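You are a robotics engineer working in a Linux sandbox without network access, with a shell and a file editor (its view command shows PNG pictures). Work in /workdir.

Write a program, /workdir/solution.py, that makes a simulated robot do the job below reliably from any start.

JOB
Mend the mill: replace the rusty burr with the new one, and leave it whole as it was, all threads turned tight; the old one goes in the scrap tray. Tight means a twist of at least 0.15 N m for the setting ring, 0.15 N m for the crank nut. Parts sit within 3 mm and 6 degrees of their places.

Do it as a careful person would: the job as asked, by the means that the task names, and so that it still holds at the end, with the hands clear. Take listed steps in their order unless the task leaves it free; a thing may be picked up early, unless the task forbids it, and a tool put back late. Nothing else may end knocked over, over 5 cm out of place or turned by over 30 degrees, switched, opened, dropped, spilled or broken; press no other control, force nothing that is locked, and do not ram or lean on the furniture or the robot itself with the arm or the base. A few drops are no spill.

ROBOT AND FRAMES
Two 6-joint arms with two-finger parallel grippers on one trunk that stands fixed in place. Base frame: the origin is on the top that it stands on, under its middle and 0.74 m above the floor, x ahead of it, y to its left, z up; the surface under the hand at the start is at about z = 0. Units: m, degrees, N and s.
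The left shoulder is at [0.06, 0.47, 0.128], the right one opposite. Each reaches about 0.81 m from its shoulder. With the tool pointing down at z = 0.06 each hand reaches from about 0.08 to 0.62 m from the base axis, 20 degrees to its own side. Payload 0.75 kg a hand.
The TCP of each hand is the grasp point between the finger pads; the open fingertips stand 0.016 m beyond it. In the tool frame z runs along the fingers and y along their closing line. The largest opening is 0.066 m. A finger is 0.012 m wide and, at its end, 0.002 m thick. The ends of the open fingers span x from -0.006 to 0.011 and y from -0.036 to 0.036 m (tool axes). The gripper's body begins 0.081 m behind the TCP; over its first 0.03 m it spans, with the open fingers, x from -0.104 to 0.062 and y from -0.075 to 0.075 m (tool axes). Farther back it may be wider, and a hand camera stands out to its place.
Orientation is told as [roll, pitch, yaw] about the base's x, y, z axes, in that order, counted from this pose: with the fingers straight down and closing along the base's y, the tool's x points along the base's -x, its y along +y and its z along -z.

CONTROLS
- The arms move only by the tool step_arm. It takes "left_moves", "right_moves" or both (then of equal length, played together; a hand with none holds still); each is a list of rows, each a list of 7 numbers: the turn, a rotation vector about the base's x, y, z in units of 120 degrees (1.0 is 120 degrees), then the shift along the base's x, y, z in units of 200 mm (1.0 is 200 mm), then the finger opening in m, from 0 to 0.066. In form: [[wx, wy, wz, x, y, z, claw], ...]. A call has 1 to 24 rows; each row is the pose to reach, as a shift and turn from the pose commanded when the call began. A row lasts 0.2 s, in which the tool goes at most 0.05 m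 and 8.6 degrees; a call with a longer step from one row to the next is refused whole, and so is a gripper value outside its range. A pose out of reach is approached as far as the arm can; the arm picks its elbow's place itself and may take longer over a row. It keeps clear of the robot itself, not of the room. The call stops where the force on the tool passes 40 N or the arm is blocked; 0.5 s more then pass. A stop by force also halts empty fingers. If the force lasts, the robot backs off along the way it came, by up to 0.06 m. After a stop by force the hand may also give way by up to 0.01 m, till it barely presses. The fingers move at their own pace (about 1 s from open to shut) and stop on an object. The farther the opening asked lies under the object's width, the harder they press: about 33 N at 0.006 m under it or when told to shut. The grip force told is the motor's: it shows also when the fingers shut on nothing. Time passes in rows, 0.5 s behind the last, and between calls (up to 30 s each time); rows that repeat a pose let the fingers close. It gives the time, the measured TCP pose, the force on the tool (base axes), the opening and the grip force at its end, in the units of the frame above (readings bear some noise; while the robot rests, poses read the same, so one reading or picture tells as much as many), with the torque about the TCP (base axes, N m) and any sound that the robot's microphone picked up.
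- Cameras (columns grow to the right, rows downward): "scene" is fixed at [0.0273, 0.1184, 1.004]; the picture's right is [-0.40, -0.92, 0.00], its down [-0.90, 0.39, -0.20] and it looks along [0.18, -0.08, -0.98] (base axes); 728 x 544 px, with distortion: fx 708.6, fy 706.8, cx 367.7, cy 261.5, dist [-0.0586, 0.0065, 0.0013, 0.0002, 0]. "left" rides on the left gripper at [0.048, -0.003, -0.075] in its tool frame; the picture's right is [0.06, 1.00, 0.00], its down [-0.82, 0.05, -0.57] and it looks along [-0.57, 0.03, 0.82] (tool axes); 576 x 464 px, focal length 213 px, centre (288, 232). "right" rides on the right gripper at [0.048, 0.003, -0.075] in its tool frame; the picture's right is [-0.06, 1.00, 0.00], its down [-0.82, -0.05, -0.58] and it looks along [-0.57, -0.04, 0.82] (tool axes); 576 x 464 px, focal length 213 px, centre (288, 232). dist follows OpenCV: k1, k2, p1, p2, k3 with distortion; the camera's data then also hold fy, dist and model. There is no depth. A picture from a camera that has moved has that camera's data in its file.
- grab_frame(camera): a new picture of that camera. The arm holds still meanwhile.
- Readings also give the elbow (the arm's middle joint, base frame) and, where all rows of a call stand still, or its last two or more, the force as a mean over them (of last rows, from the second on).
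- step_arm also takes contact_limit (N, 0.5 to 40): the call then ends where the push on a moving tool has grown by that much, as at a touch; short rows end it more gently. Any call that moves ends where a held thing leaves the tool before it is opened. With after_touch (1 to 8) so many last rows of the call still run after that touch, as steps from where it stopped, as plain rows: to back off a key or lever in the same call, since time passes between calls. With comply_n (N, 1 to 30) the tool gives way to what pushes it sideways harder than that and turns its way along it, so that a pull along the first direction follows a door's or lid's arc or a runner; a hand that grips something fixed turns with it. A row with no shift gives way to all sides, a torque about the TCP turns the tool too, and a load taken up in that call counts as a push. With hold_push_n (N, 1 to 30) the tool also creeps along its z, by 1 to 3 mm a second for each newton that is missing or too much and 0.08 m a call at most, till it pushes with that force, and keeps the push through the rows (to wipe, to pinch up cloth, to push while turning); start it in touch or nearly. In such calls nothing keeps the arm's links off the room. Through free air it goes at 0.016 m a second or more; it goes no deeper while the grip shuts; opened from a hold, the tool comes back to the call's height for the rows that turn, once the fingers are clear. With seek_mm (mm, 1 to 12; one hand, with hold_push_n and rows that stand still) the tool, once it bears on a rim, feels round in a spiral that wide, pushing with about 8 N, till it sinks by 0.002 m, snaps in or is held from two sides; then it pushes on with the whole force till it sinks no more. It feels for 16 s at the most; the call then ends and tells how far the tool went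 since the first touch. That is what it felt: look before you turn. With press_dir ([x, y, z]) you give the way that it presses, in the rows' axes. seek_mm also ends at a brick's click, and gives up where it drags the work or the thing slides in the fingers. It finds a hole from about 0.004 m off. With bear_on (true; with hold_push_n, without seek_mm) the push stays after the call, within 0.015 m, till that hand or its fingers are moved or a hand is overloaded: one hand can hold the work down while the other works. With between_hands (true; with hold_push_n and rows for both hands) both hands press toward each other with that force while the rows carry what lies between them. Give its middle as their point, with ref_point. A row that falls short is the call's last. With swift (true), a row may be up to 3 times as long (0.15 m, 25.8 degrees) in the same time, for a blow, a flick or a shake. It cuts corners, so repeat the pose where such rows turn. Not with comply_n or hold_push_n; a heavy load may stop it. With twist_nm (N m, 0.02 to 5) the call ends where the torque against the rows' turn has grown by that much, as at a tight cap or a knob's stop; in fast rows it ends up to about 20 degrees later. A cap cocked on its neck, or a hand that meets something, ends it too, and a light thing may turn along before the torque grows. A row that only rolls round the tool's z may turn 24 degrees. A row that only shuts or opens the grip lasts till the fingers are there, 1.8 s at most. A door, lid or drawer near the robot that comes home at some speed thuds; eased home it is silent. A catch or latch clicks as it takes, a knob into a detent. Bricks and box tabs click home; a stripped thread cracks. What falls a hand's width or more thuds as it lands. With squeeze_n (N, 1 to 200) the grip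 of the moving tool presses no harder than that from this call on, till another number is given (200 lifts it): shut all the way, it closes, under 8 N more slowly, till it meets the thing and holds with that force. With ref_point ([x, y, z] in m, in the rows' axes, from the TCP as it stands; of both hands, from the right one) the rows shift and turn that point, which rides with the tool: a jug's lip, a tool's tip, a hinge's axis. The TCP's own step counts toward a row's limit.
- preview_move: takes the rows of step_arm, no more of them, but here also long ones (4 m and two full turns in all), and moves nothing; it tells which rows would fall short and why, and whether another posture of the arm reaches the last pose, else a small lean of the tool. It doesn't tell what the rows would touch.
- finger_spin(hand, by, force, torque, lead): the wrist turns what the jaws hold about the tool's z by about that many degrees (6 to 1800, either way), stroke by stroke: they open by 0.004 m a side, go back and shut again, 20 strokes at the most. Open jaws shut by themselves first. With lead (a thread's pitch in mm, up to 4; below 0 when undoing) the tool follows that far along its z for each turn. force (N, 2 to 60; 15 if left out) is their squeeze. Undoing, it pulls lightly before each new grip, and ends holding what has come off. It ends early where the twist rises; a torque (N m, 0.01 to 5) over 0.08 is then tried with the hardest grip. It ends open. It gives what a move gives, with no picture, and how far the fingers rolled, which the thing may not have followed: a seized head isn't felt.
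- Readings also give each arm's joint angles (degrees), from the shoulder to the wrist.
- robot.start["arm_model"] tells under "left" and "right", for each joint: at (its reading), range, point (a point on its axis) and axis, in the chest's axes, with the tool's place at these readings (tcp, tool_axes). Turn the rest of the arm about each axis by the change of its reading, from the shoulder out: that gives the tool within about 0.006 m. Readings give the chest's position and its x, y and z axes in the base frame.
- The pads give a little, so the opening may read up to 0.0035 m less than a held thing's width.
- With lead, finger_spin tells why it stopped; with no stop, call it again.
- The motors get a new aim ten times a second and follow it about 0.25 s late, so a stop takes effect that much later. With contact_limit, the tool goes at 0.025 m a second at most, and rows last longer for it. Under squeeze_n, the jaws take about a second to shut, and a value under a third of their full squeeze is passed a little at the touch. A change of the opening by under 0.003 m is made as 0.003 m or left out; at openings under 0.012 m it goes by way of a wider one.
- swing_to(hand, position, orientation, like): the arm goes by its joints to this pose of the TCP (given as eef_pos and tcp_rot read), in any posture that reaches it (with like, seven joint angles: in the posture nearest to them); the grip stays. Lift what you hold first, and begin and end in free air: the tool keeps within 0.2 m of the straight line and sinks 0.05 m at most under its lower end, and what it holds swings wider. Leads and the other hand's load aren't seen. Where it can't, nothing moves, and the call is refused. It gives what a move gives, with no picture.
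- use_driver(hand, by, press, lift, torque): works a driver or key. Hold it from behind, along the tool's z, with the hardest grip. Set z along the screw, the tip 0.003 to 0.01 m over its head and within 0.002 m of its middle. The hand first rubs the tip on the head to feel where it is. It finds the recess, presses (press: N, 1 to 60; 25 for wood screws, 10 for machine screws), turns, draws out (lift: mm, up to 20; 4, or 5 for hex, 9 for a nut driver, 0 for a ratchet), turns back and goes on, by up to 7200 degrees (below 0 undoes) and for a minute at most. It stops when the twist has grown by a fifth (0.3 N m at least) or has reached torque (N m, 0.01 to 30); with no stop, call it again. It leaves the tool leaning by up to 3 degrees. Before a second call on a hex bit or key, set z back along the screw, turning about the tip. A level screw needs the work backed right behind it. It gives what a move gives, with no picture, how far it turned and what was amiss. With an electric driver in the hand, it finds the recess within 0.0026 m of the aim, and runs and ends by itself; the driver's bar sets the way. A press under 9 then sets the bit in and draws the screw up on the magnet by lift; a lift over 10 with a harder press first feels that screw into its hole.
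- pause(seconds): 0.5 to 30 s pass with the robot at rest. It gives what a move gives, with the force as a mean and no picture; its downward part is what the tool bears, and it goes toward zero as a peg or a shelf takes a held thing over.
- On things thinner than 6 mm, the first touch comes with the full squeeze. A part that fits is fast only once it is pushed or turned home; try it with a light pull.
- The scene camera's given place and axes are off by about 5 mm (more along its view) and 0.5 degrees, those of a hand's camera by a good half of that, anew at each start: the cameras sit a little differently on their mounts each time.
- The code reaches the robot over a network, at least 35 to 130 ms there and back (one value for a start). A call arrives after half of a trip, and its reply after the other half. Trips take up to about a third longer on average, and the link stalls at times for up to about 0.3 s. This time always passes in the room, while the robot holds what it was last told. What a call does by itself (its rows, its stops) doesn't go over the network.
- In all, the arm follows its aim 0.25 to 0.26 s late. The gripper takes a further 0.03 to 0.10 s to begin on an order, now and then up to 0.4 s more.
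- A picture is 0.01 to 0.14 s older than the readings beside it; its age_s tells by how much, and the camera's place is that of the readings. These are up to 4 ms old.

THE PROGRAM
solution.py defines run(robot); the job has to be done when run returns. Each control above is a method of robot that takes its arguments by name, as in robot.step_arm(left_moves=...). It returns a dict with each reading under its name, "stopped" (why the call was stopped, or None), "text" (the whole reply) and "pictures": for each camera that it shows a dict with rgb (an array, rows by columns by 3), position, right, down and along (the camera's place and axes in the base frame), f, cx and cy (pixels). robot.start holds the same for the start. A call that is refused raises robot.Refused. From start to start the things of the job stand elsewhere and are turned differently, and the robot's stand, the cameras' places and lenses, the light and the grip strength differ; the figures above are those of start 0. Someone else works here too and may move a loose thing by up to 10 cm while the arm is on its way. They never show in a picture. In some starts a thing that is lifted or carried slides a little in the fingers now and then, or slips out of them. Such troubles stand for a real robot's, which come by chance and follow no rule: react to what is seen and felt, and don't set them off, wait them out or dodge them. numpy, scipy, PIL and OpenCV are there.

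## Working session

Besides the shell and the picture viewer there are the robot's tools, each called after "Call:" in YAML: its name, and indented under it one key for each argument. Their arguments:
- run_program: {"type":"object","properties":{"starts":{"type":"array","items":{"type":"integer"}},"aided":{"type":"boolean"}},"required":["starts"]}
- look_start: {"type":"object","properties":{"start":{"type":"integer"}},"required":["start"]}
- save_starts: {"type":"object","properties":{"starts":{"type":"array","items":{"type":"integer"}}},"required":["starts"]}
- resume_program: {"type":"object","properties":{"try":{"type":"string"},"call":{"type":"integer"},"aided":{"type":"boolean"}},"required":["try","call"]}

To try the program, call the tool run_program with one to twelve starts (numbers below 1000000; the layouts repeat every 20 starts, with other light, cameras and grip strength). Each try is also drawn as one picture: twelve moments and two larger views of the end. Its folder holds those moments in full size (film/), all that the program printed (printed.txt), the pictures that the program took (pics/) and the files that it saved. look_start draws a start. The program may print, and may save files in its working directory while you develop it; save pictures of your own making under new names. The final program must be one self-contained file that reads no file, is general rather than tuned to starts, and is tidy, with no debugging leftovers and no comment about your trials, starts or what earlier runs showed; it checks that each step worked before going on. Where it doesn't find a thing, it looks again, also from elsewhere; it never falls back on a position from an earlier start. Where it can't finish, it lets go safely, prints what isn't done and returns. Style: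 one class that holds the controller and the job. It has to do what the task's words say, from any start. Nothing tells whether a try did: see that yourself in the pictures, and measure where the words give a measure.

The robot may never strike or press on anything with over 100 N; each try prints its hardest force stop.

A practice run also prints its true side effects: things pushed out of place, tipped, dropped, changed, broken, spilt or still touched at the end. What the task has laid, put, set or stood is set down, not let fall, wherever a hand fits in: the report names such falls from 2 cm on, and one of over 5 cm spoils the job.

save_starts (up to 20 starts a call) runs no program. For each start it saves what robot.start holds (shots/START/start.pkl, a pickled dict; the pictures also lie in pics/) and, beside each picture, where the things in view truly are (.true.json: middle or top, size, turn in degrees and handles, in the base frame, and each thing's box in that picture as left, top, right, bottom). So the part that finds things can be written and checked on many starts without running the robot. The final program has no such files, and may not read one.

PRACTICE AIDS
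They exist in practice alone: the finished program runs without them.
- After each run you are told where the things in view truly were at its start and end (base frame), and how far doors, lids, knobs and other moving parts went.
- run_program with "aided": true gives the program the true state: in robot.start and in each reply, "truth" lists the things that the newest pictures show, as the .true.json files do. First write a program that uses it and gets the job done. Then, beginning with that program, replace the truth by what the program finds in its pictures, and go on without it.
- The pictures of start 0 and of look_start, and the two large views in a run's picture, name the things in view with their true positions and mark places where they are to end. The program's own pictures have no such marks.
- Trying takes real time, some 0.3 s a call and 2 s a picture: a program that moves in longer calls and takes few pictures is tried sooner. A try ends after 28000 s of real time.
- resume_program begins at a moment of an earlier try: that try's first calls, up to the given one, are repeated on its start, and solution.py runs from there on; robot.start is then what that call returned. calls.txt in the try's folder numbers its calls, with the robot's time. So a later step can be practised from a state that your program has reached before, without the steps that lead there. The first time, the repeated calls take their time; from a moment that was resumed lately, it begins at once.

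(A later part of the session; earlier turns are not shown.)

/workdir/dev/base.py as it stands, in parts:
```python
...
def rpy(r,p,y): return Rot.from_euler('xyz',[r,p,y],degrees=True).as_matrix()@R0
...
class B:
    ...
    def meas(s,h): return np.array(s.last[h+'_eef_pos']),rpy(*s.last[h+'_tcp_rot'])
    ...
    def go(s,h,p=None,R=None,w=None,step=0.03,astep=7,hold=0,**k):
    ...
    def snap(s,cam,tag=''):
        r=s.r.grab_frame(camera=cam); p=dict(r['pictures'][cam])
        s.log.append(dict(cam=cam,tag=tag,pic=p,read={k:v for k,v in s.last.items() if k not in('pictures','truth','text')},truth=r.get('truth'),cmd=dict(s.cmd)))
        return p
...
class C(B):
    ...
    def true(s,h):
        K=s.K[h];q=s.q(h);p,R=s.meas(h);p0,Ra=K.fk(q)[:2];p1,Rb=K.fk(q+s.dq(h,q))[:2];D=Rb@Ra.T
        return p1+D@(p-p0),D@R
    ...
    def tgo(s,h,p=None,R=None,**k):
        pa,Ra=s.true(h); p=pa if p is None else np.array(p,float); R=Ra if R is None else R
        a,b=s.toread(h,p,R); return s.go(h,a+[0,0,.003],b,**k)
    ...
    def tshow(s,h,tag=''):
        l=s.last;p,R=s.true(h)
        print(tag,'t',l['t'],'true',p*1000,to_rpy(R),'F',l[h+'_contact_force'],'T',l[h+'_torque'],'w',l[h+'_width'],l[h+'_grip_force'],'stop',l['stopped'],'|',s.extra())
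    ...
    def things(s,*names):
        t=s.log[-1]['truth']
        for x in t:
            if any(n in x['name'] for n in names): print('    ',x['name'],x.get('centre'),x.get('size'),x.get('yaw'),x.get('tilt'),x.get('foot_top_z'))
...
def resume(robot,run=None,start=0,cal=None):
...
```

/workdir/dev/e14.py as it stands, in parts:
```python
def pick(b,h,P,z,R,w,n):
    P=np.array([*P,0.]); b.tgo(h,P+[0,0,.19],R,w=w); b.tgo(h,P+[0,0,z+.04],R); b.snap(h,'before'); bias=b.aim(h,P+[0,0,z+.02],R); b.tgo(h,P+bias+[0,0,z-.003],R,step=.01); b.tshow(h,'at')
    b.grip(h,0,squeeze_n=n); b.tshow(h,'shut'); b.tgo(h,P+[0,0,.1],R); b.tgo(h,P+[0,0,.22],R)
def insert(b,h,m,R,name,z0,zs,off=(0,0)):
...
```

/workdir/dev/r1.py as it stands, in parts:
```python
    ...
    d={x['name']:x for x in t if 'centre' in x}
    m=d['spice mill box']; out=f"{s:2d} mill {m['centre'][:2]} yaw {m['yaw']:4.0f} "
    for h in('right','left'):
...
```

```bash
cd /workdir; cat runs/015_start0/log.txt | sed 's/stop None | \[\]//; s/spice mill //' | cut -c1-170; tail -1 runs/015_start0/calls.txt
```

```text
   aim [-1.54 -0.06 -1.51] [-0.2   0.55  0.  ]
   aim [ 0.4   1.18 -1.01] [ 0.14  0.15 -0.3 ]
   aim [ 0.15 -0.79 -1.13] [-0.15  0.37 -0.4 ]
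   aim [-0.55 -0.58 -1.13] [-0.18  0.46 -0.3 ]
at t 345.5 true [ 318.98 -297.25   54.58] [ -0.52  -0.03 109.97] F [0.6, 0.1, 1.9] T [-0.13, 0.08, 0.06] w 0.0335 0.1 
shut t 346.9 true [ 318.6  -296.95   53.89] [ -0.52  -0.02 109.97] F [1.2, 0.1, 7.9] T [-0.17, 0.09, -0.03] w 0.0186 22.9 
     box [0.21, -0.003, 0.08] 80.0 0 [0.0, 0.16];     new burr [0.209, -0.004, 0.202] -3.0 0 [0.181, 0.223];
in hand [ 0.2 -1.1  0. ]
   aim [ 0.29 -1.23 -3.59] [-0.39  0.23 -0.23]
   aim [ 0.71  0.24  0.78] [ 0.17  0.02 -0.32]
   aim [-0.77  0.57 -0.22] [ 0.18  0.02 -0.03]
   aim [ 0.6   0.27 -0.54] [ 0.04 -0.04 -0.32]
     box [0.21, -0.003, 0.08] 80.0 0 [0.0, 0.16];     new burr [0.209, -0.004, 0.19] -3.0 0 [0.169, 0.211];
down 0.195 t 365.6 true [210.3   -0.88 191.82] [  0.05   0.36  72.18] F [2.2, 5.8, 1.6] T [-0.09, 0.08, -0.01] w 0.0186 22.6 
     box [0.21, -0.003, 0.08] 80.0 0 [0.0, 0.16];     new burr [0.21, -0.002, 0.17] -3.0 0 [0.148, 0.191];
down 0.185 t 366.7 true [210.27  -0.74 181.53] [  0.06   0.56  72.11] F [2.0, 7.9, 1.2] T [-0.11, 0.07, 0.01] w 0.0186 22.8 
     box [0.21, -0.003, 0.08] 80.0 0 [0.0, 0.16];     new burr [0.21, -0.002, 0.159] -3.0 1 [0.138, 0.18];
down 0.175 t 367.8 true [210.37  -1.   169.56] [-0.03  0.66 72.02] F [1.9, 7.8, -0.3] T [-0.09, 0.08, 0.0] w 0.0186 22.5 
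     box [0.21, -0.003, 0.08] 80.0 0 [0.0, 0.16];     new burr [0.21, -0.002, 0.147] -3.0 1 [0.126, 0.168];
down 0.160 t 369.1 true [210.68  -0.85 157.04] [-0.04  0.56 71.92] F [1.7, 6.5, 1.4] T [-0.14, 0.07, 0.0] w 0.0186 23.0 
     box [0.21, -0.003, 0.08] 80.0 0 [0.0, 0.16];     new burr [0.21, -0.002, 0.134] -3.0 1 [0.113, 0.156];
down 0.140 t 370.9 true [211.04  -1.19 139.72] [-0.06  0.37 71.68] F [2.0, 2.9, 1.2] T [-0.12, 0.04, 0.0] w 0.0186 22.4 
     box [0.21, -0.003, 0.08] 80.0 0 [0.0, 0.16];     new burr [0.21, -0.002, 0.117] -3.0 1 [0.096, 0.138];
down 0.120 t 372.6 true [210.93  -1.32 122.51] [ 0.02 -0.16 72.03] F [0.8, 4.1, 1.1] T [-0.18, -0.02, 0.0] w 0.0186 23.3 
     box [0.21, -0.003, 0.08] 80.0 0 [0.0, 0.16];     new burr [0.21, -0.003, 0.099] -3.0 0 [0.078, 0.12];
down 0.108 t 373.9 true [211.07  -1.3  115.72] [ 0.   -0.56 71.96] F [-0.1, -2.1, 2.5] T [-0.2, 0.04, -0.01] w 0.0186 22.6 
     box [0.21, -0.003, 0.08] 80.0 0 [0.0, 0.16];     new burr [0.21, -0.002, 0.093] -3.0 0 [0.072, 0.114];
     new burr [0.21, -0.002, 0.091] [0.035, 0.035, 0.042] -3.0 0 [0.07, 0.112]
   aim [-0.85 -0.9  -3.37] [-0.44  0.4  -0.35]
   aim [-0.84 -1.   -2.87] [-0.32  0.47 -0.35]
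   aim [-0.33 -0.8  -2.36] [-0.22  0.44 -0.45]
   aim [-0.36  1.08 -0.17] [-0.43  0.42  0.07]
at t 393.4 true [ 306.58 -255.21   28.73] [-0.35 -0.59 71.91] F [-0.4, 0.4, 2.5] T [-0.14, 0.06, 0.01] w 0.0296 0.1 
shut t 395.2 true [ 306.2  -254.73   27.73] [-0.46 -0.59 71.91] F [1.3, 0.2, 4.6] T [-0.1, 0.14, -0.05] w 0.0154 9.1 
     box [0.21, -0.003, 0.08] 80.0 0 [0.0, 0.16];     mill spring [0.21, -0.009, 0.192] 52.0 1 [0.184, 0.2];
in hand [-0.72 -1.    0.  ]
   aim [-0.51  0.98 -4.18] [-0.41  0.21 -0.12]
   aim [ 0.27 -0.42 -5.15] [-0.49  0.24 -0.13]
     box [0.21, -0.003, 0.08] 80.0 0 [0.0, 0.16];     mill spring [0.21, -0.003, 0.184] 53.0 0 [0.176, 0.192];
down 0.170 t 408.2 true [210.67  -0.73 175.29] [-0.06 -0.44 72.1 ] F [1.6, 2.0, 1.2] T [-0.13, 0.1, -0.03] w 0.0154 8.9 
     box [0.21, -0.003, 0.08] 80.0 0 [0.0, 0.16];     mill spring [0.21, -0.002, 0.166] 52.0 0 [0.158, 0.173];
down 0.160 t 409.5 true [210.69  -0.99 163.59] [-0.06 -0.34 72.02] F [0.8, 2.8, 1.7] T [-0.1, 0.09, 0.01] w 0.0154 8.7 
     box [0.21, -0.003, 0.08] 80.0 0 [0.0, 0.16];     mill spring [0.21, -0.003, 0.154] 52.0 0 [0.146, 0.162];
down 0.145 t 411.1 true [211.04  -0.05 152.78] [-0.08 -0.65 72.02] F [1.1, 1.4, 3.1] T [-0.12, 0.1, 0.02] w 0.0154 8.9 
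     box [0.21, -0.003, 0.08] 80.0 0 [0.0, 0.16];     mill spring [0.21, -0.002, 0.143] 52.0 0 [0.135, 0.151];
down 0.130 t 412.6 true [210.98  -0.7  138.67] [-0.09 -0.74 71.81] F [1.3, 0.6, 1.8] T [-0.14, 0.12, 0.0] w 0.0154 9.0 
     box [0.21, -0.003, 0.08] 80.0 0 [0.0, 0.16];     mill spring [0.21, -0.002, 0.129] 51.0 3 [0.121, 0.137];
down 0.126 t 413.5 true [210.99  -0.79 134.47] [-0.1  -0.84 71.78] F [0.2, 0.4, 2.2] T [-0.15, 0.07, -0.04] w 0.0154 8.5 
     box [0.21, -0.003, 0.08] 80.0 0 [0.0, 0.16];     mill spring [0.21, -0.002, 0.125] 51.0 3 [0.117, 0.133];
     mill spring [0.21, -0.003, 0.12] [0.016, 0.015, 0.016] 51.0 0 [0.112, 0.128]
   aim [-2.09 -0.9  -4.32] [-0.4   0.58 -0.48]
   aim [-0.2  -0.72 -2.62] [-0.33  0.48 -0.07]
   aim [ 1.88  0.24 -0.63] [-0.19  0.23 -0.25]
   aim [ 1.38  0.64 -0.83] [-0.19  0.23 -0.35]
at t 433.0 true [ 350.39 -230.64   30.06] [ -0.91  -0.16 120.15] F [0.1, 0.3, 2.9] T [-0.06, 0.14, -0.06] w 0.0454 0.1 
shut t 434.4 true [ 350.59 -231.4    29.48] [ -0.93  -0.17 120.35] F [0.2, 1.4, 4.6] T [-0.14, 0.03, 0.02] w 0.0295 22.6 
MARK ring above 442.2
     box [0.21, -0.003, 0.08] 80.0 0 [0.0, 0.16];     setting ring [0.211, -0.002, 0.187] -98.0 1 [0.182, 0.192];
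in hand [ 1.27  0.53  0.  ]
   aim [ 0.81 -0.56 -1.51] [-0.13  0.11 -0.3 ]
   aim [-0.99 -0.06 -1.57] [-0.16  0.2  -0.1 ]
   aim [ 0.11 -0.27 -2.08] [-0.08  0.01 -0.21]
     box [0.21, -0.003, 0.08] 80.0 0 [0.0, 0.16];     setting ring [0.21, -0.003, 0.175] -98.0 0 [0.17, 0.18];
down 0.172 t 453.3 true [208.95  -2.8  174.28] [  -0.07    0.04 -154.91] F [0.9, 5.0, 1.3] T [-0.16, -0.03, 0.0] w 0.0295 22.8 
     box [0.21, -0.003, 0.08] 80.0 0 [0.0, 0.16];     setting ring [0.21, -0.002, 0.16] -98.0 0 [0.155, 0.165];
down 0.165 t 454.4 true [208.95  -2.39 167.31] [  -0.17    0.14 -155.06] F [1.4, 3.8, 1.2] T [-0.14, 0.02, -0.01] w 0.0295 22.4 
     box [0.21, -0.003, 0.08] 80.0 0 [0.0, 0.16];     setting ring [0.21, -0.002, 0.153] -98.0 0 [0.148, 0.158];
down 0.158 t 455.5 true [208.97  -2.96 161.11] [  -0.07    0.04 -155.11] F [1.0, 3.7, 1.3] T [-0.14, -0.04, 0.03] w 0.0295 22.5 
     box [0.21, -0.003, 0.08] 80.0 0 [0.0, 0.16];     setting ring [0.21, -0.003, 0.147] -98.0 0 [0.142, 0.152];
down 0.152 t 456.6 true [209.17  -2.45 157.09] [  -0.26    0.15 -155.14] F [0.6, 3.9, 0.7] T [-0.14, -0.01, -0.01] w 0.0295 22.8 
     box [0.21, -0.003, 0.08] 80.0 0 [0.0, 0.16];     setting ring [0.21, -0.002, 0.143] -98.0 0 [0.138, 0.148];
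down 0.147 t 457.8 true [209.28  -2.84 153.99] [  -0.26    0.15 -155.16] F [0.8, 2.5, 8.4] T [-0.28, 0.04, -0.05] w 0.0295 23.0 
     box [0.21, -0.003, 0.08] 80.0 0 [0.0, 0.16];     setting ring [0.21, -0.002, 0.14] -98.0 0 [0.134, 0.145];
down 0.143 t 458.7 true [209.26  -3.23 150.97] [  -0.35    0.25 -155.29] F [0.7, 0.6, 10.6] T [-0.22, 0.1, -0.03] w 0.0295 22.9 
     box [0.21, -0.003, 0.08] 80.0 0 [0.0, 0.16];     setting ring [0.21, -0.003, 0.137] -98.0 0 [0.132, 0.142];
MARK ring on 459.6
427 459.6 s step_arm
```

```bash
cd /workdir; cat > dev/e15.py <<'EOF'
def run(robot):
    b=resume(robot,'015_start0'); h='right'
    m=np.array([.210,-.003,0]); R=rpy(0,0,205)
    for k in range(3): b.roll(h,-20); b.tshow(h,'small'); b.peek('ring','box')
    b.roll(h,-210); b.tshow(h,'turned'); b.peek('ring','box')
    for i in range(3):
        b.grip(h,.042); b.tgo(h,m+[0,0,.14],rpy(0,0,-65)); b.roll(h,270); b.tshow(h,'back'); b.peek('ring','box')
        b.grip(h,0,squeeze_n=25); b.tshow(h,'shut'); b.roll(h,-270); b.tshow(h,'turned'); b.peek('ring','box')
    b.grip(h,.042); b.tgo(h,m+[0,0,.139],rpy(0,0,-65)); b.roll(h,270); b.tshow(h,'back'); b.grip(h,0,squeeze_n=200); b.tshow(h,'shut');
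    b.mark('before tight')
    b.go(h,b.cmd[h][0]-[0,0,.012]); b.tshow(h,'press')
    for i in range(26):
        b.roll(h,-8); b.tshow(h,'t'); b.peek('ring','box')
        if abs(b.last[h+'_torque'][2])>.4: break
    b.mark('tight')
EOF
cat dev/base.py dev/e15.py > solution.py
```

```text
(no output)
```

Call:
resume_program:
  try: "015_start0"
  call: 427
  aided: true

```text
start 0: the program ran to its end; ended at 510 s after 44 calls; force stops 0; side effects: ml ring is still touched; picture: runs/016_start0/film.png
truly, at the start (base frame, m): spice mill box middle [0.21, 0.0, 0.08], turned 63.0 degrees; new burr middle [0.321, -0.212, 0.029], turned 34.0 degrees; mill crank middle [0.23, 0.037, 0.157], turned 63.0 degrees; setting ring middle [0.21, 0.0, 0.132], turned 63.0 degrees; crank nut middle [0.21, 0.0, 0.161], turned 63.0 degrees; rusty burr middle [0.21, 0.0, 0.091], turned 63.0 degrees; scrap tray top [0.291, 0.189, 0.004], turned 97.0 degrees; scrap tray middle [0.291, 0.189, 0.012], turned 97.0 degrees; mill parts board middle [0.308, -0.257, 0.009], turned 90.0 degrees
truly, at the end (base frame, m): spice mill box middle [0.21, -0.003, 0.08], turned 80.0 degrees; new burr middle [0.21, -0.002, 0.091], turned -3.0 degrees; mill spring middle [0.21, -0.003, 0.12], turned 49.0 degrees; mill crank middle [0.272, -0.198, 0.028], turned 72.0 degrees; setting ring middle [0.21, -0.003, 0.132], turned -106.0 degrees; crank nut middle [0.26, -0.3, 0.02], turned 166.0 degrees; rusty burr middle [0.197, -0.261, 0.021], turned 63.0 degrees; scrap tray top [0.291, 0.189, 0.004], turned 97.0 degrees; scrap tray middle [0.291, 0.189, 0.012], turned 97.0 degrees; mill parts board middle [0.309, -0.257, 0.009], turned 90.0 degrees
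```

```bash
cd /workdir; cat > dev/lg.sh <<'EOF'
#!/bin/bash
cat runs/$1/log.txt | sed 's/stop None | \[\]//; s/spice mill //; s/mill spring[^;]*;//; s/  */ /g' | awk '{ if ($0 ~ /^ (box|setting|crank|mill)/) printf " |%s", $0; else printf "\n%s", $0 }' | cut -c1-${2:-240}; echo; tail -1 runs/$1/calls.txt
EOF
chmod +x dev/lg.sh; dev/lg.sh 016_start0
```

```text
small t 460.6 true [209.17 -2.83 150.88] [ -0.48 0.16 -174.77] F [1.0, 1.9, 6.7] T [-0.19, 0.12, 0.02] w 0.0295 22.7  | box [0.21, -0.003, 0.08] 80.0 0 [0.0, 0.16]; setting ring [0.21, -0.003, 0.137] -118.0 0 [0.132, 0.142];
small t 461.8 true [209.2 -2.64 150.66] [ -0.97 0.05 165.13] F [0.9, 2.0, 9.9] T [-0.23, 0.09, 0.05] w 0.0295 22.8  | box [0.21, -0.003, 0.08] 80.0 0 [0.0, 0.16]; setting ring [0.21, -0.003, 0.137] -138.0 0 [0.132, 0.142];
small t 462.9 true [209.48 -2.44 150.74] [ -1.04 -0.29 145.24] F [1.5, 4.9, 8.1] T [-0.14, 0.07, 0.02] w 0.0295 22.9  | box [0.21, -0.003, 0.08] 80.0 0 [0.0, 0.16]; setting ring [0.21, -0.003, 0.137] -158.0 0 [0.132, 0.142];
turned t 465.8 true [210.48 -3.44 150.14] [ 0.66 0.45 -65.08] F [-0.8, -4.1, -0.6] T [0.23, -0.08, 0.02] w 0.0294 22.9  | box [0.21, -0.003, 0.08] 80.0 0 [0.0, 0.16]; setting ring [0.21, -0.003, 0.136] -9.0 0 [0.131, 0.141];
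back t 471.1 true [209.3 -2.41 145.87] [ -0.46 0.46 -155.13] F [-0.2, -1.9, 0.4] T [0.03, 0.06, -0.02] w 0.0424 0.1  | box [0.21, -0.003, 0.08] 80.0 0 [0.0, 0.16]; setting ring [0.21, -0.003, 0.136] -9.0 0 [0.131, 0.141];
shut t 472.4 true [209.88 -2.82 145.85] [ -0.35 0.46 -155.13] F [-0.6, -3.8, -0.1] T [0.07, -0.17, 0.03] w 0.0295 22.2 
turned t 475.9 true [210.58 -3.11 145.06] [ 0.37 0.28 -64.6 ] F [0.8, 0.3, 5.9] T [-0.2, 0.02, 0.05] w 0.0294 21.9  | box [0.21, -0.003, 0.08] 80.0 0 [0.0, 0.16]; setting ring [0.21, -0.003, 0.135] 81.0 0 [0.13, 0.14];
back t 481.2 true [208.74 -2.8 143.48] [ -0.36 0.26 -155.04] F [-1.7, -1.3, -1.0] T [0.07, -0.07, 0.02] w 0.0424 0.2  | box [0.21, -0.003, 0.08] 80.0 0 [0.0, 0.16]; setting ring [0.21, -0.003, 0.135] 81.0 0 [0.13, 0.14];
shut t 482.7 true [209.01 -3.39 143.27] [ -0.16 0.15 -155.04] F [0.2, 1.8, 3.9] T [-0.18, 0.1, -0.02] w 0.0295 22.8 
turned t 486.1 true [210.68 -4.11 142.9 ] [ 0.15 -0.03 -65. ] F [-0.7, -6.3, 0.4] T [0.1, 0.09, 0.05] w 0.0294 22.5  | box [0.21, -0.003, 0.08] 80.0 0 [0.0, 0.16]; setting ring [0.21, -0.003, 0.134] 171.0 0 [0.129, 0.138];
back t 491.4 true [210.42 -3.01 143.08] [ -0.16 0.25 -155.25] F [1.4, -0.3, 0.8] T [-0.12, 0.01, -0.02] w 0.0424 0.0  | box [0.21, -0.003, 0.08] 80.0 0 [0.0, 0.16]; setting ring [0.21, -0.003, 0.134] 171.0 0 [0.129, 0.138];
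shut t 493.0 true [209.61 -3.1 142.98] [ -0.17 0.16 -154.84] F [-0.4, 1.3, 3.4] T [-0.09, 0.17, 0.01] w 0.0294 22.3 
turned t 496.4 true [210.69 -3.3 142.08] [ 0.18 0.02 -63.6 ] F [0.3, -4.2, -0.3] T [0.09, -0.1, 0.18] w 0.0294 22.3  | box [0.21, -0.003, 0.08] 80.0 0 [0.0, 0.16]; setting ring [0.21, -0.003, 0.132] -99.0 0 [0.127, 0.137];
back t 501.7 true [208.92 -1.9 142.11] [ -0.36 0.16 -155.04] F [1.5, 3.6, 1.1] T [-0.17, -0.02, -0.02] w 0.0424 0.1 
shut t 502.9 true [209.5 -3.19 142.19] [ 0.03 0.05 -155.04] F [-1.6, -3.8, 0.3] T [-0.02, -0.04, 0.0] w 0.0293 33.0 
MARK before tight 503.7
press t 504.5 true [209.62 -3.3 141.94] [ -0.56 0.57 -154.97] F [-0.3, -2.1, 14.2] T [-0.34, 0.1, 0.04] w 0.0293 32.8 
t t 505.5 true [209.83 -3.32 141.61] [ -0.92 0.8 -160.88] F [-1.1, -4.4, 8.2] T [-0.19, -0.01, 0.26] w 0.0294 32.8  | box [0.21, -0.003, 0.08] 80.0 0 [0.0, 0.16]; setting ring [0.21, -0.003, 0.132] -102.0 0 [0.127, 0.137];
t t 506.6 true [210.02 -3.01 140.51] [ -1.05 0.61 -170.27] F [-0.6, -3.2, 7.5] T [-0.28, 0.03, 0.09] w 0.0291 33.4  | box [0.21, -0.003, 0.08] 80.0 0 [0.0, 0.16]; setting ring [0.21, -0.003, 0.132] -102.0 0 [0.127, 0.137];
t t 507.8 true [210.63 -3.01 139.93] [ -1.07 0.48 -177.46] F [-1.8, -6.9, 5.7] T [-0.04, -0.03, 0.21] w 0.0285 32.7  | box [0.21, -0.003, 0.08] 80.0 0 [0.0, 0.16]; setting ring [0.21, -0.003, 0.132] -103.0 0 [0.127, 0.137];
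t t 508.9 true [210.84 -3.01 139.52] [ -1.08 0.38 175.44] F [-1.6, -7.6, 6.5] T [-0.02, 0.02, 0.43] w 0.0286 33.0  | box [0.21, -0.003, 0.08] 80.0 0 [0.0, 0.16]; setting ring [0.21, -0.003, 0.132] -106.0 0 [0.127, 0.137];
MARK tight 509.8

471 509.8 s step_arm
```

```bash
cd /workdir; cat > dev/e16.py <<'EOF'
exec(open('/workdir/dev/e14.py').read().split('def run')[0])
def run(robot):
    b=resume(robot,'016_start0'); h='right'
    m=np.array([.210,-.003,0])
    for i in range(9): b.roll(h,2); b.tshow(h,'undo'); b.peek('ring','box')
    b.roll(h,40); b.tshow(h,'undo'); b.peek('ring','box')
    r=b.roll(h,-120,step=6,twist_nm=.2); b.tshow(h,'twist'); b.peek('ring','box'); print(r['text'])
    b.grip(h,.042); b.resync(h); b.tshow(h,'resync'); b.tgo(h,b.true(h)[0]+[0,0,.05]); b.roll(h,-100)
    R=rpy(0,0,72); c=np.array([.272,-.198])-.042*np.array([np.cos(np.radians(72)),np.sin(np.radians(72))])
    pick(b,h,c,.027,R,.034,25)
    R=rpy(0,0,80)
    insert(b,h,m,R,'mill crank',.188,(.175,.168,.162,.156,.15))
    b.mark('crank on')
    b.grip(h,.034); b.tgo(h,m+[0,0,.20],R); b.snap(h); b.snap('left'); b.things('mill crank')
    pick(b,h,(.26,-.3),.03,rpy(0,0,30),.04,25)
    b.tgo(h,m+[0,0,.22],rpy(0,0,72)); b.roll(h,133)
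    b.mark('nut above')
    insert(b,h,m,rpy(0,0,205),'crank nut',.192,(.185,.18,.176,.172,.168,.164))
    b.mark('nut on')
EOF
cat dev/base.py dev/e16.py > solution.py
```

```text
(no output)
```

Call:
resume_program:
  try: "016_start0"
  call: 471
  aided: true

```text
start 0: the program ran to its end; ended at 596 s after 97 calls; force stops 0; side effects: ml nut is still touched; picture: runs/017_start0/film.png
truly, at the start (base frame, m): spice mill box middle [0.21, 0.0, 0.08], turned 63.0 degrees; new burr middle [0.321, -0.212, 0.029], turned 34.0 degrees; mill crank middle [0.23, 0.037, 0.157], turned 63.0 degrees; setting ring middle [0.21, 0.0, 0.132], turned 63.0 degrees; crank nut middle [0.21, 0.0, 0.161], turned 63.0 degrees; rusty burr middle [0.21, 0.0, 0.091], turned 63.0 degrees; scrap tray top [0.291, 0.189, 0.004], turned 97.0 degrees; scrap tray middle [0.291, 0.189, 0.012], turned 97.0 degrees; mill parts board middle [0.308, -0.257, 0.009], turned 90.0 degrees
truly, at the end (base frame, m): spice mill box middle [0.21, -0.003, 0.08], turned 80.0 degrees; new burr middle [0.21, -0.002, 0.091], turned -3.0 degrees; mill spring middle [0.21, -0.003, 0.12], turned 51.0 degrees; mill crank middle [0.217, 0.04, 0.153], turned 80.0 degrees; setting ring middle [0.21, -0.003, 0.132], turned -104.0 degrees; crank nut middle [0.21, -0.003, 0.166], turned -19.0 degrees; rusty burr middle [0.197, -0.261, 0.021], turned 63.0 degrees; scrap tray top [0.291, 0.189, 0.004], turned 97.0 degrees; scrap tray middle [0.291, 0.189, 0.012], turned 97.0 degrees; mill parts board middle [0.309, -0.257, 0.009], turned 90.0 degrees
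```

```bash
cd /workdir; dev/lg.sh 017_start0 260 | grep -v "^left_\|^right_\|^chest"
```

```text
undo t 510.8 true [210.62 -2.82 139.43] [ -1.06 0.39 174.95] F [-0.6, -5.4, 6.9] T [0.02, -0.11, 0.02] w 0.0286 33.5  | box [0.21, -0.003, 0.08] 80.0 0 [0.0, 0.16]; setting ring [0.21, -0.003, 0.132] -106.0 0 [0.127, 0.137];
undo t 511.9 true [210.62 -2.81 139.33] [ -1. 0.39 175.85] F [-1.5, -4.1, 8.4] T [-0.13, 0.05, -0.12] w 0.0286 33.3  | box [0.21, -0.003, 0.08] 80.0 0 [0.0, 0.16]; setting ring [0.21, -0.003, 0.132] -106.0 0 [0.127, 0.137];
undo t 513.0 true [210.61 -2.82 139.23] [ -0.95 0.38 177.34] F [-1.7, -4.0, 8.2] T [-0.12, 0.06, -0.2] w 0.0285 33.0  | box [0.21, -0.003, 0.08] 80.0 0 [0.0, 0.16]; setting ring [0.21, -0.003, 0.132] -106.0 0 [0.127, 0.137];
undo t 514.1 true [210.62 -2.82 139.13] [ -0.93 0.48 179.14] F [-0.4, -2.6, 10.9] T [-0.27, 0.09, -0.24] w 0.0285 32.9  | box [0.21, -0.003, 0.08] 80.0 0 [0.0, 0.16]; setting ring [0.21, -0.003, 0.132] -106.0 0 [0.127, 0.137];
undo t 515.2 true [210.63 -2.82 139.03] [ -0.99 0.48 -179.26] F [-1.2, -1.9, 11.6] T [-0.26, 0.09, -0.29] w 0.0285 32.9  | box [0.21, -0.003, 0.08] 80.0 0 [0.0, 0.16]; setting ring [0.21, -0.003, 0.132] -105.0 0 [0.127, 0.137];
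undo t 516.3 true [210.63 -2.82 139.03] [ -0.99 0.48 -176.87] F [-1.6, -2.4, 11.2] T [-0.23, 0.08, -0.26] w 0.0285 33.2  | box [0.21, -0.003, 0.08] 80.0 0 [0.0, 0.16]; setting ring [0.21, -0.003, 0.132] -103.0 0 [0.127, 0.137];
undo t 517.4 true [210.63 -2.82 139.03] [ -0.97 0.58 -174.77] F [-1.4, -2.5, 9.2] T [-0.19, 0.09, -0.18] w 0.0285 32.7  | box [0.21, -0.003, 0.08] 80.0 0 [0.0, 0.16]; setting ring [0.21, -0.003, 0.132] -101.0 0 [0.127, 0.137];
undo t 518.5 true [210.63 -2.82 139.03] [ -0.87 0.59 -172.27] F [-1.1, -3.1, 8.4] T [-0.17, 0.07, -0.15] w 0.0285 33.1  | box [0.21, -0.003, 0.08] 80.0 0 [0.0, 0.16]; setting ring [0.21, -0.003, 0.132] -98.0 0 [0.127, 0.137];
undo t 519.7 true [210.63 -2.82 139.03] [ -0.86 0.61 -170.08] F [-1.1, -2.1, 10.3] T [-0.2, 0.11, -0.11] w 0.0285 33.0  | box [0.21, -0.003, 0.08] 80.0 0 [0.0, 0.16]; setting ring [0.21, -0.003, 0.132] -96.0 0 [0.127, 0.137];
undo t 521.0 true [210.44 -2.51 139.04] [ -0.37 1.1 -129.42] F [-1.4, -4.6, 5.3] T [0.12, 0.06, -0.01] w 0.0285 32.6  | box [0.21, -0.003, 0.08] 80.0 0 [0.0, 0.16]; setting ring [0.21, -0.003, 0.133] -55.0 0 [0.128, 0.138];
twist t 523.7 true [211.23 -2.82 138.71] [ -0.88 0.57 -179.47] F [-1.3, -2.7, 0.0] T [0.11, -0.01, -0.25] w 0.0286 33.4 stop stopped in row 10 (right hand): the torque grew by the amount asked; the commanded pose is now the measured one | ['stopped in row 10 (
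t: 523.7
right joints allow a turn about the tool's z of: [280.0, -60.0]
stopped in row 10 (right hand): the torque grew by the amount asked; the commanded pose is now the measured one
resync t 525.7 true [210.03 -5.71 143.48] [ 0.13 0.14 -177.53] F [-1.8, -5.3, -1.7] T [0.15, -0.03, -0.02] w 0.0415 0.0 
 aim [-1.6 -0.54 -1.59] [-0.2 0.31 -0.31]
 aim [-0.1 -0.47 -0.9 ] [-0.13 0.18 -0.21]
at t 539.4 true [ 259.92 -236.58 28.04] [-0.35 -0.74 72.06] F [-0.5, 0.5, 2.7] T [-0.17, 0.08, 0.04] w 0.0335 0.0 
shut t 540.6 true [ 259.51 -236.96 26.36] [-0.26 -0.54 72.06] F [0.7, -0.5, 2.2] T [-0.04, -0.02, 0.01] w 0.0188 23.0  | box [0.21, -0.003, 0.08] 80.0 0 [0.0, 0.16]; mill crank [0.216, 0.034, 0.204] 80.0 1 [0.183, 0.224];
in hand [-0.36 -2.05 0. ]
 aim [ 0.1 0.14 -5.86] [-0.63 0.21 -0.13] | box [0.21, -0.003, 0.08] 80.0 0 [0.0, 0.16]; mill crank [0.217, 0.038, 0.198] 80.0 1 [0.178, 0.219];
down 0.175 t 550.3 true [210.77 -0.73 180.45] [-0.09 -0.56 80.04] F [0.2, 2.7, 1.0] T [-0.15, 0.09, 0.0] w 0.0188 23.1  | box [0.21, -0.003, 0.08] 80.0 0 [0.0, 0.16]; mill crank [0.217, 0.038, 0.184] 80.0 1 [0.164, 0.205];
down 0.168 t 551.4 true [210.67 -0.41 173.25] [-0.09 -0.55 79.98] F [0.3, 2.3, 2.0] T [-0.18, 0.07, 0.0] w 0.0188 23.3  | box [0.21, -0.003, 0.08] 80.0 0 [0.0, 0.16]; mill crank [0.218, 0.039, 0.177] 80.0 1 [0.157, 0.198];
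down 0.162 t 552.6 true [210.69 -0.3 167.45] [-0.09 -0.55 79.94] F [0.1, 1.5, 1.7] T [-0.14, 0.07, 0.01] w 0.0188 22.5  | box [0.21, -0.003, 0.08] 80.0 0 [0.0, 0.16]; mill crank [0.218, 0.039, 0.171] 80.0 0 [0.151, 0.192];
down 0.156 t 553.7 true [210.71 -0.08 162.25] [-0.19 -0.55 79.9 ] F [0.1, 0.3, 2.1] T [-0.18, 0.08, 0.0] w 0.0188 22.9  | box [0.21, -0.003, 0.08] 80.0 0 [0.0, 0.16]; mill crank [0.218, 0.039, 0.166] 80.0 0 [0.146, 0.186];
down 0.150 t 554.8 true [210.91 -0.35 155.14] [-0.2 -0.65 79.75] F [0.4, 1.9, 1.1] T [-0.16, 0.12, 0.03] w 0.0188 22.2  | box [0.21, -0.003, 0.08] 80.0 0 [0.0, 0.16]; mill crank [0.218, 0.039, 0.159] 80.0 0 [0.139, 0.18];
MARK crank on 555.8 | mill crank [0.217, 0.04, 0.153] [0.104, 0.024, 0.04] 80.0 7 [0.127, 0.18]
 aim [-1.65 -0.86 -2.05] [ 0. 0.3 -0.17]
 aim [ 0.65 0.46 -0.38] [ 0.11 -0.1 -0.08]
 aim [-0.08 -0.3 -0.07] [-0.04 0.17 -0.26]
at t 572.8 true [ 260.79 -299.09 30.32] [ 0.02 -0.6 30.12] F [0.9, -0.7, 3.0] T [-0.11, 0.08, 0.01] w 0.0398 0.0 
shut t 574.2 true [ 260.11 -298.38 29.84] [ 0.12 -0.6 30.12] F [1.3, 0.8, 4.6] T [-0.16, 0.05, 0.04] w 0.023 21.9 
MARK nut above 582.9 | box [0.21, -0.003, 0.08] 80.0 0 [0.0, 0.16]; crank nut [0.212, -0.001, 0.187] -20.0 0 [0.176, 0.199];
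in hand [ 1.83 0.7 0. ]
 aim [ 0.1 -1.55 6.17] [ 0.5 -0.07 -0.1 ]
 aim [ 0.25 -0.25 5.29] [ 0.63 -0.12 -0.21] | box [0.21, -0.003, 0.08] 80.0 0 [0.0, 0.16]; crank nut [0.21, -0.003, 0.179] -19.0 0 [0.167, 0.19];
down 0.185 t 590.8 true [208.14 -2.53 180.51] [ 0.33 -0.27 -154.84] F [2.0, 7.2, 0.9] T [-0.12, -0.02, 0.01] w 0.023 22.0  | box [0.21, -0.003, 0.08] 80.0 0 [0.0, 0.16]; crank nut [0.21, -0.002, 0.172] -19.0 0 [0.161, 0.184];
down 0.180 t 591.7 true [208.35 -2.91 176.23] [ 0.42 -0.27 -154.87] F [1.5, 7.5, 0.8] T [-0.14, -0.02, -0.01] w 0.023 22.3  | box [0.21, -0.003, 0.08] 80.0 0 [0.0, 0.16]; crank nut [0.21, -0.002, 0.168] -19.0 0 [0.157, 0.18];
down 0.176 t 592.6 true [208.21 -3.3 173.53] [ 0.42 -0.37 -154.89] F [0.6, 6.1, 4.0] T [-0.24, -0.01, 0.02] w 0.023 21.7  | box [0.21, -0.003, 0.08] 80.0 0 [0.0, 0.16]; crank nut [0.21, -0.003, 0.166] -19.0 0 [0.154, 0.177];
down 0.172 t 593.6 true [208.33 -3.6 173.5 ] [ 0.13 -0.06 -154.91] F [1.5, 4.1, 6.2] T [-0.3, -0.02, 0.02] w 0.023 22.0  | box [0.21, -0.003, 0.08] 80.0 0 [0.0, 0.16]; crank nut [0.21, -0.003, 0.166] -19.0 0 [0.154, 0.177];
down 0.168 t 594.5 true [208.33 -3.6 173.38] [ -0.27 0.25 -154.93] F [0.3, 3.6, 9.1] T [-0.3, 0.03, 0.01] w 0.023 22.3  | box [0.21, -0.003, 0.08] 80.0 0 [0.0, 0.16]; crank nut [0.21, -0.003, 0.166] -19.0 0 [0.154, 0.177];
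down 0.164 t 595.4 true [208.33 -3.71 173.24] [ -0.75 0.66 -154.95] F [0.9, 3.4, 10.2] T [-0.3, 0.0, -0.03] w 0.023 22.1  | box [0.21, -0.003, 0.08] 80.0 0 [0.0, 0.16]; crank nut [0.21, -0.003, 0.166] -19.0 0 [0.154, 0.177];
MARK nut on 596.3

568 596.3 s step_arm
```

```bash
cd /workdir; cat > dev/e17.py <<'EOF'
def run(robot):
    b=resume(robot,'017_start0'); h='right'
    m=np.array([.210,-.003,0]); R=rpy(0,0,-65)
    b.tgo(h,m+[-.0017,-.0007,.170],rpy(0,0,205)); b.roll(h,-270); b.tshow(h,'turned'); b.peek('nut','box','mill crank')
    for i in range(9):
        b.grip(h,.036); b.tgo(h,m+[0,0,.171-i*.0004],R); b.roll(h,270); b.tshow(h,'back')
        b.grip(h,0,squeeze_n=25); r=b.roll(h,-270,step=12,twist_nm=.1); b.tshow(h,'turned'); b.peek('nut','box','mill crank')
        if r['stopped']: break
    b.cmd[h]=b.meas(h); b.grip(h,.036); b.tgo(h,m+[0,0,.17]); b.tshow(h,'open'); b.peek('nut','box','mill crank'); b.grip(h,0,squeeze_n=200); b.tshow(h,'shut');
    b.mark('before tight')
    b.go(h,b.cmd[h][0]-[0,0,.012]); b.tshow(h,'press')
    for i in range(26):
        b.roll(h,-4); b.tshow(h,'t'); b.peek('nut','box','mill crank')
        if abs(b.last[h+'_torque'][2])>.6: break
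    b.mark('tight')
EOF
cat dev/base.py dev/e17.py > solution.py
```

```text
(no output)
```

Call:
resume_program:
  try: "017_start0"
  call: 568
  aided: true

```text
start 0: the program ran to its end; ended at 729 s after 110 calls; force stops 0; side effects: ml nut is still touched; picture: runs/018_start0/film.png
truly, at the start (base frame, m): spice mill box middle [0.21, 0.0, 0.08], turned 63.0 degrees; new burr middle [0.321, -0.212, 0.029], turned 34.0 degrees; mill crank middle [0.23, 0.037, 0.157], turned 63.0 degrees; setting ring middle [0.21, 0.0, 0.132], turned 63.0 degrees; crank nut middle [0.21, 0.0, 0.161], turned 63.0 degrees; rusty burr middle [0.21, 0.0, 0.091], turned 63.0 degrees; scrap tray top [0.291, 0.189, 0.004], turned 97.0 degrees; scrap tray middle [0.291, 0.189, 0.012], turned 97.0 degrees; mill parts board middle [0.308, -0.257, 0.009], turned 90.0 degrees
truly, at the end (base frame, m): spice mill box middle [0.211, 0.004, 0.084], turned 80.0 degrees; new burr middle [0.211, 0.005, 0.095], turned -4.0 degrees; mill spring middle [0.211, 0.006, 0.123], turned 48.0 degrees; mill crank middle [0.226, 0.048, 0.158], turned 69.0 degrees; setting ring middle [0.211, 0.007, 0.136], turned -111.0 degrees; crank nut middle [0.212, 0.009, 0.164], turned -48.0 degrees; rusty burr middle [0.197, -0.261, 0.021], turned 63.0 degrees; scrap tray top [0.291, 0.189, 0.004], turned 97.0 degrees; scrap tray middle [0.291, 0.189, 0.012], turned 97.0 degrees; mill parts board middle [0.309, -0.257, 0.009], turned 90.0 degrees
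```

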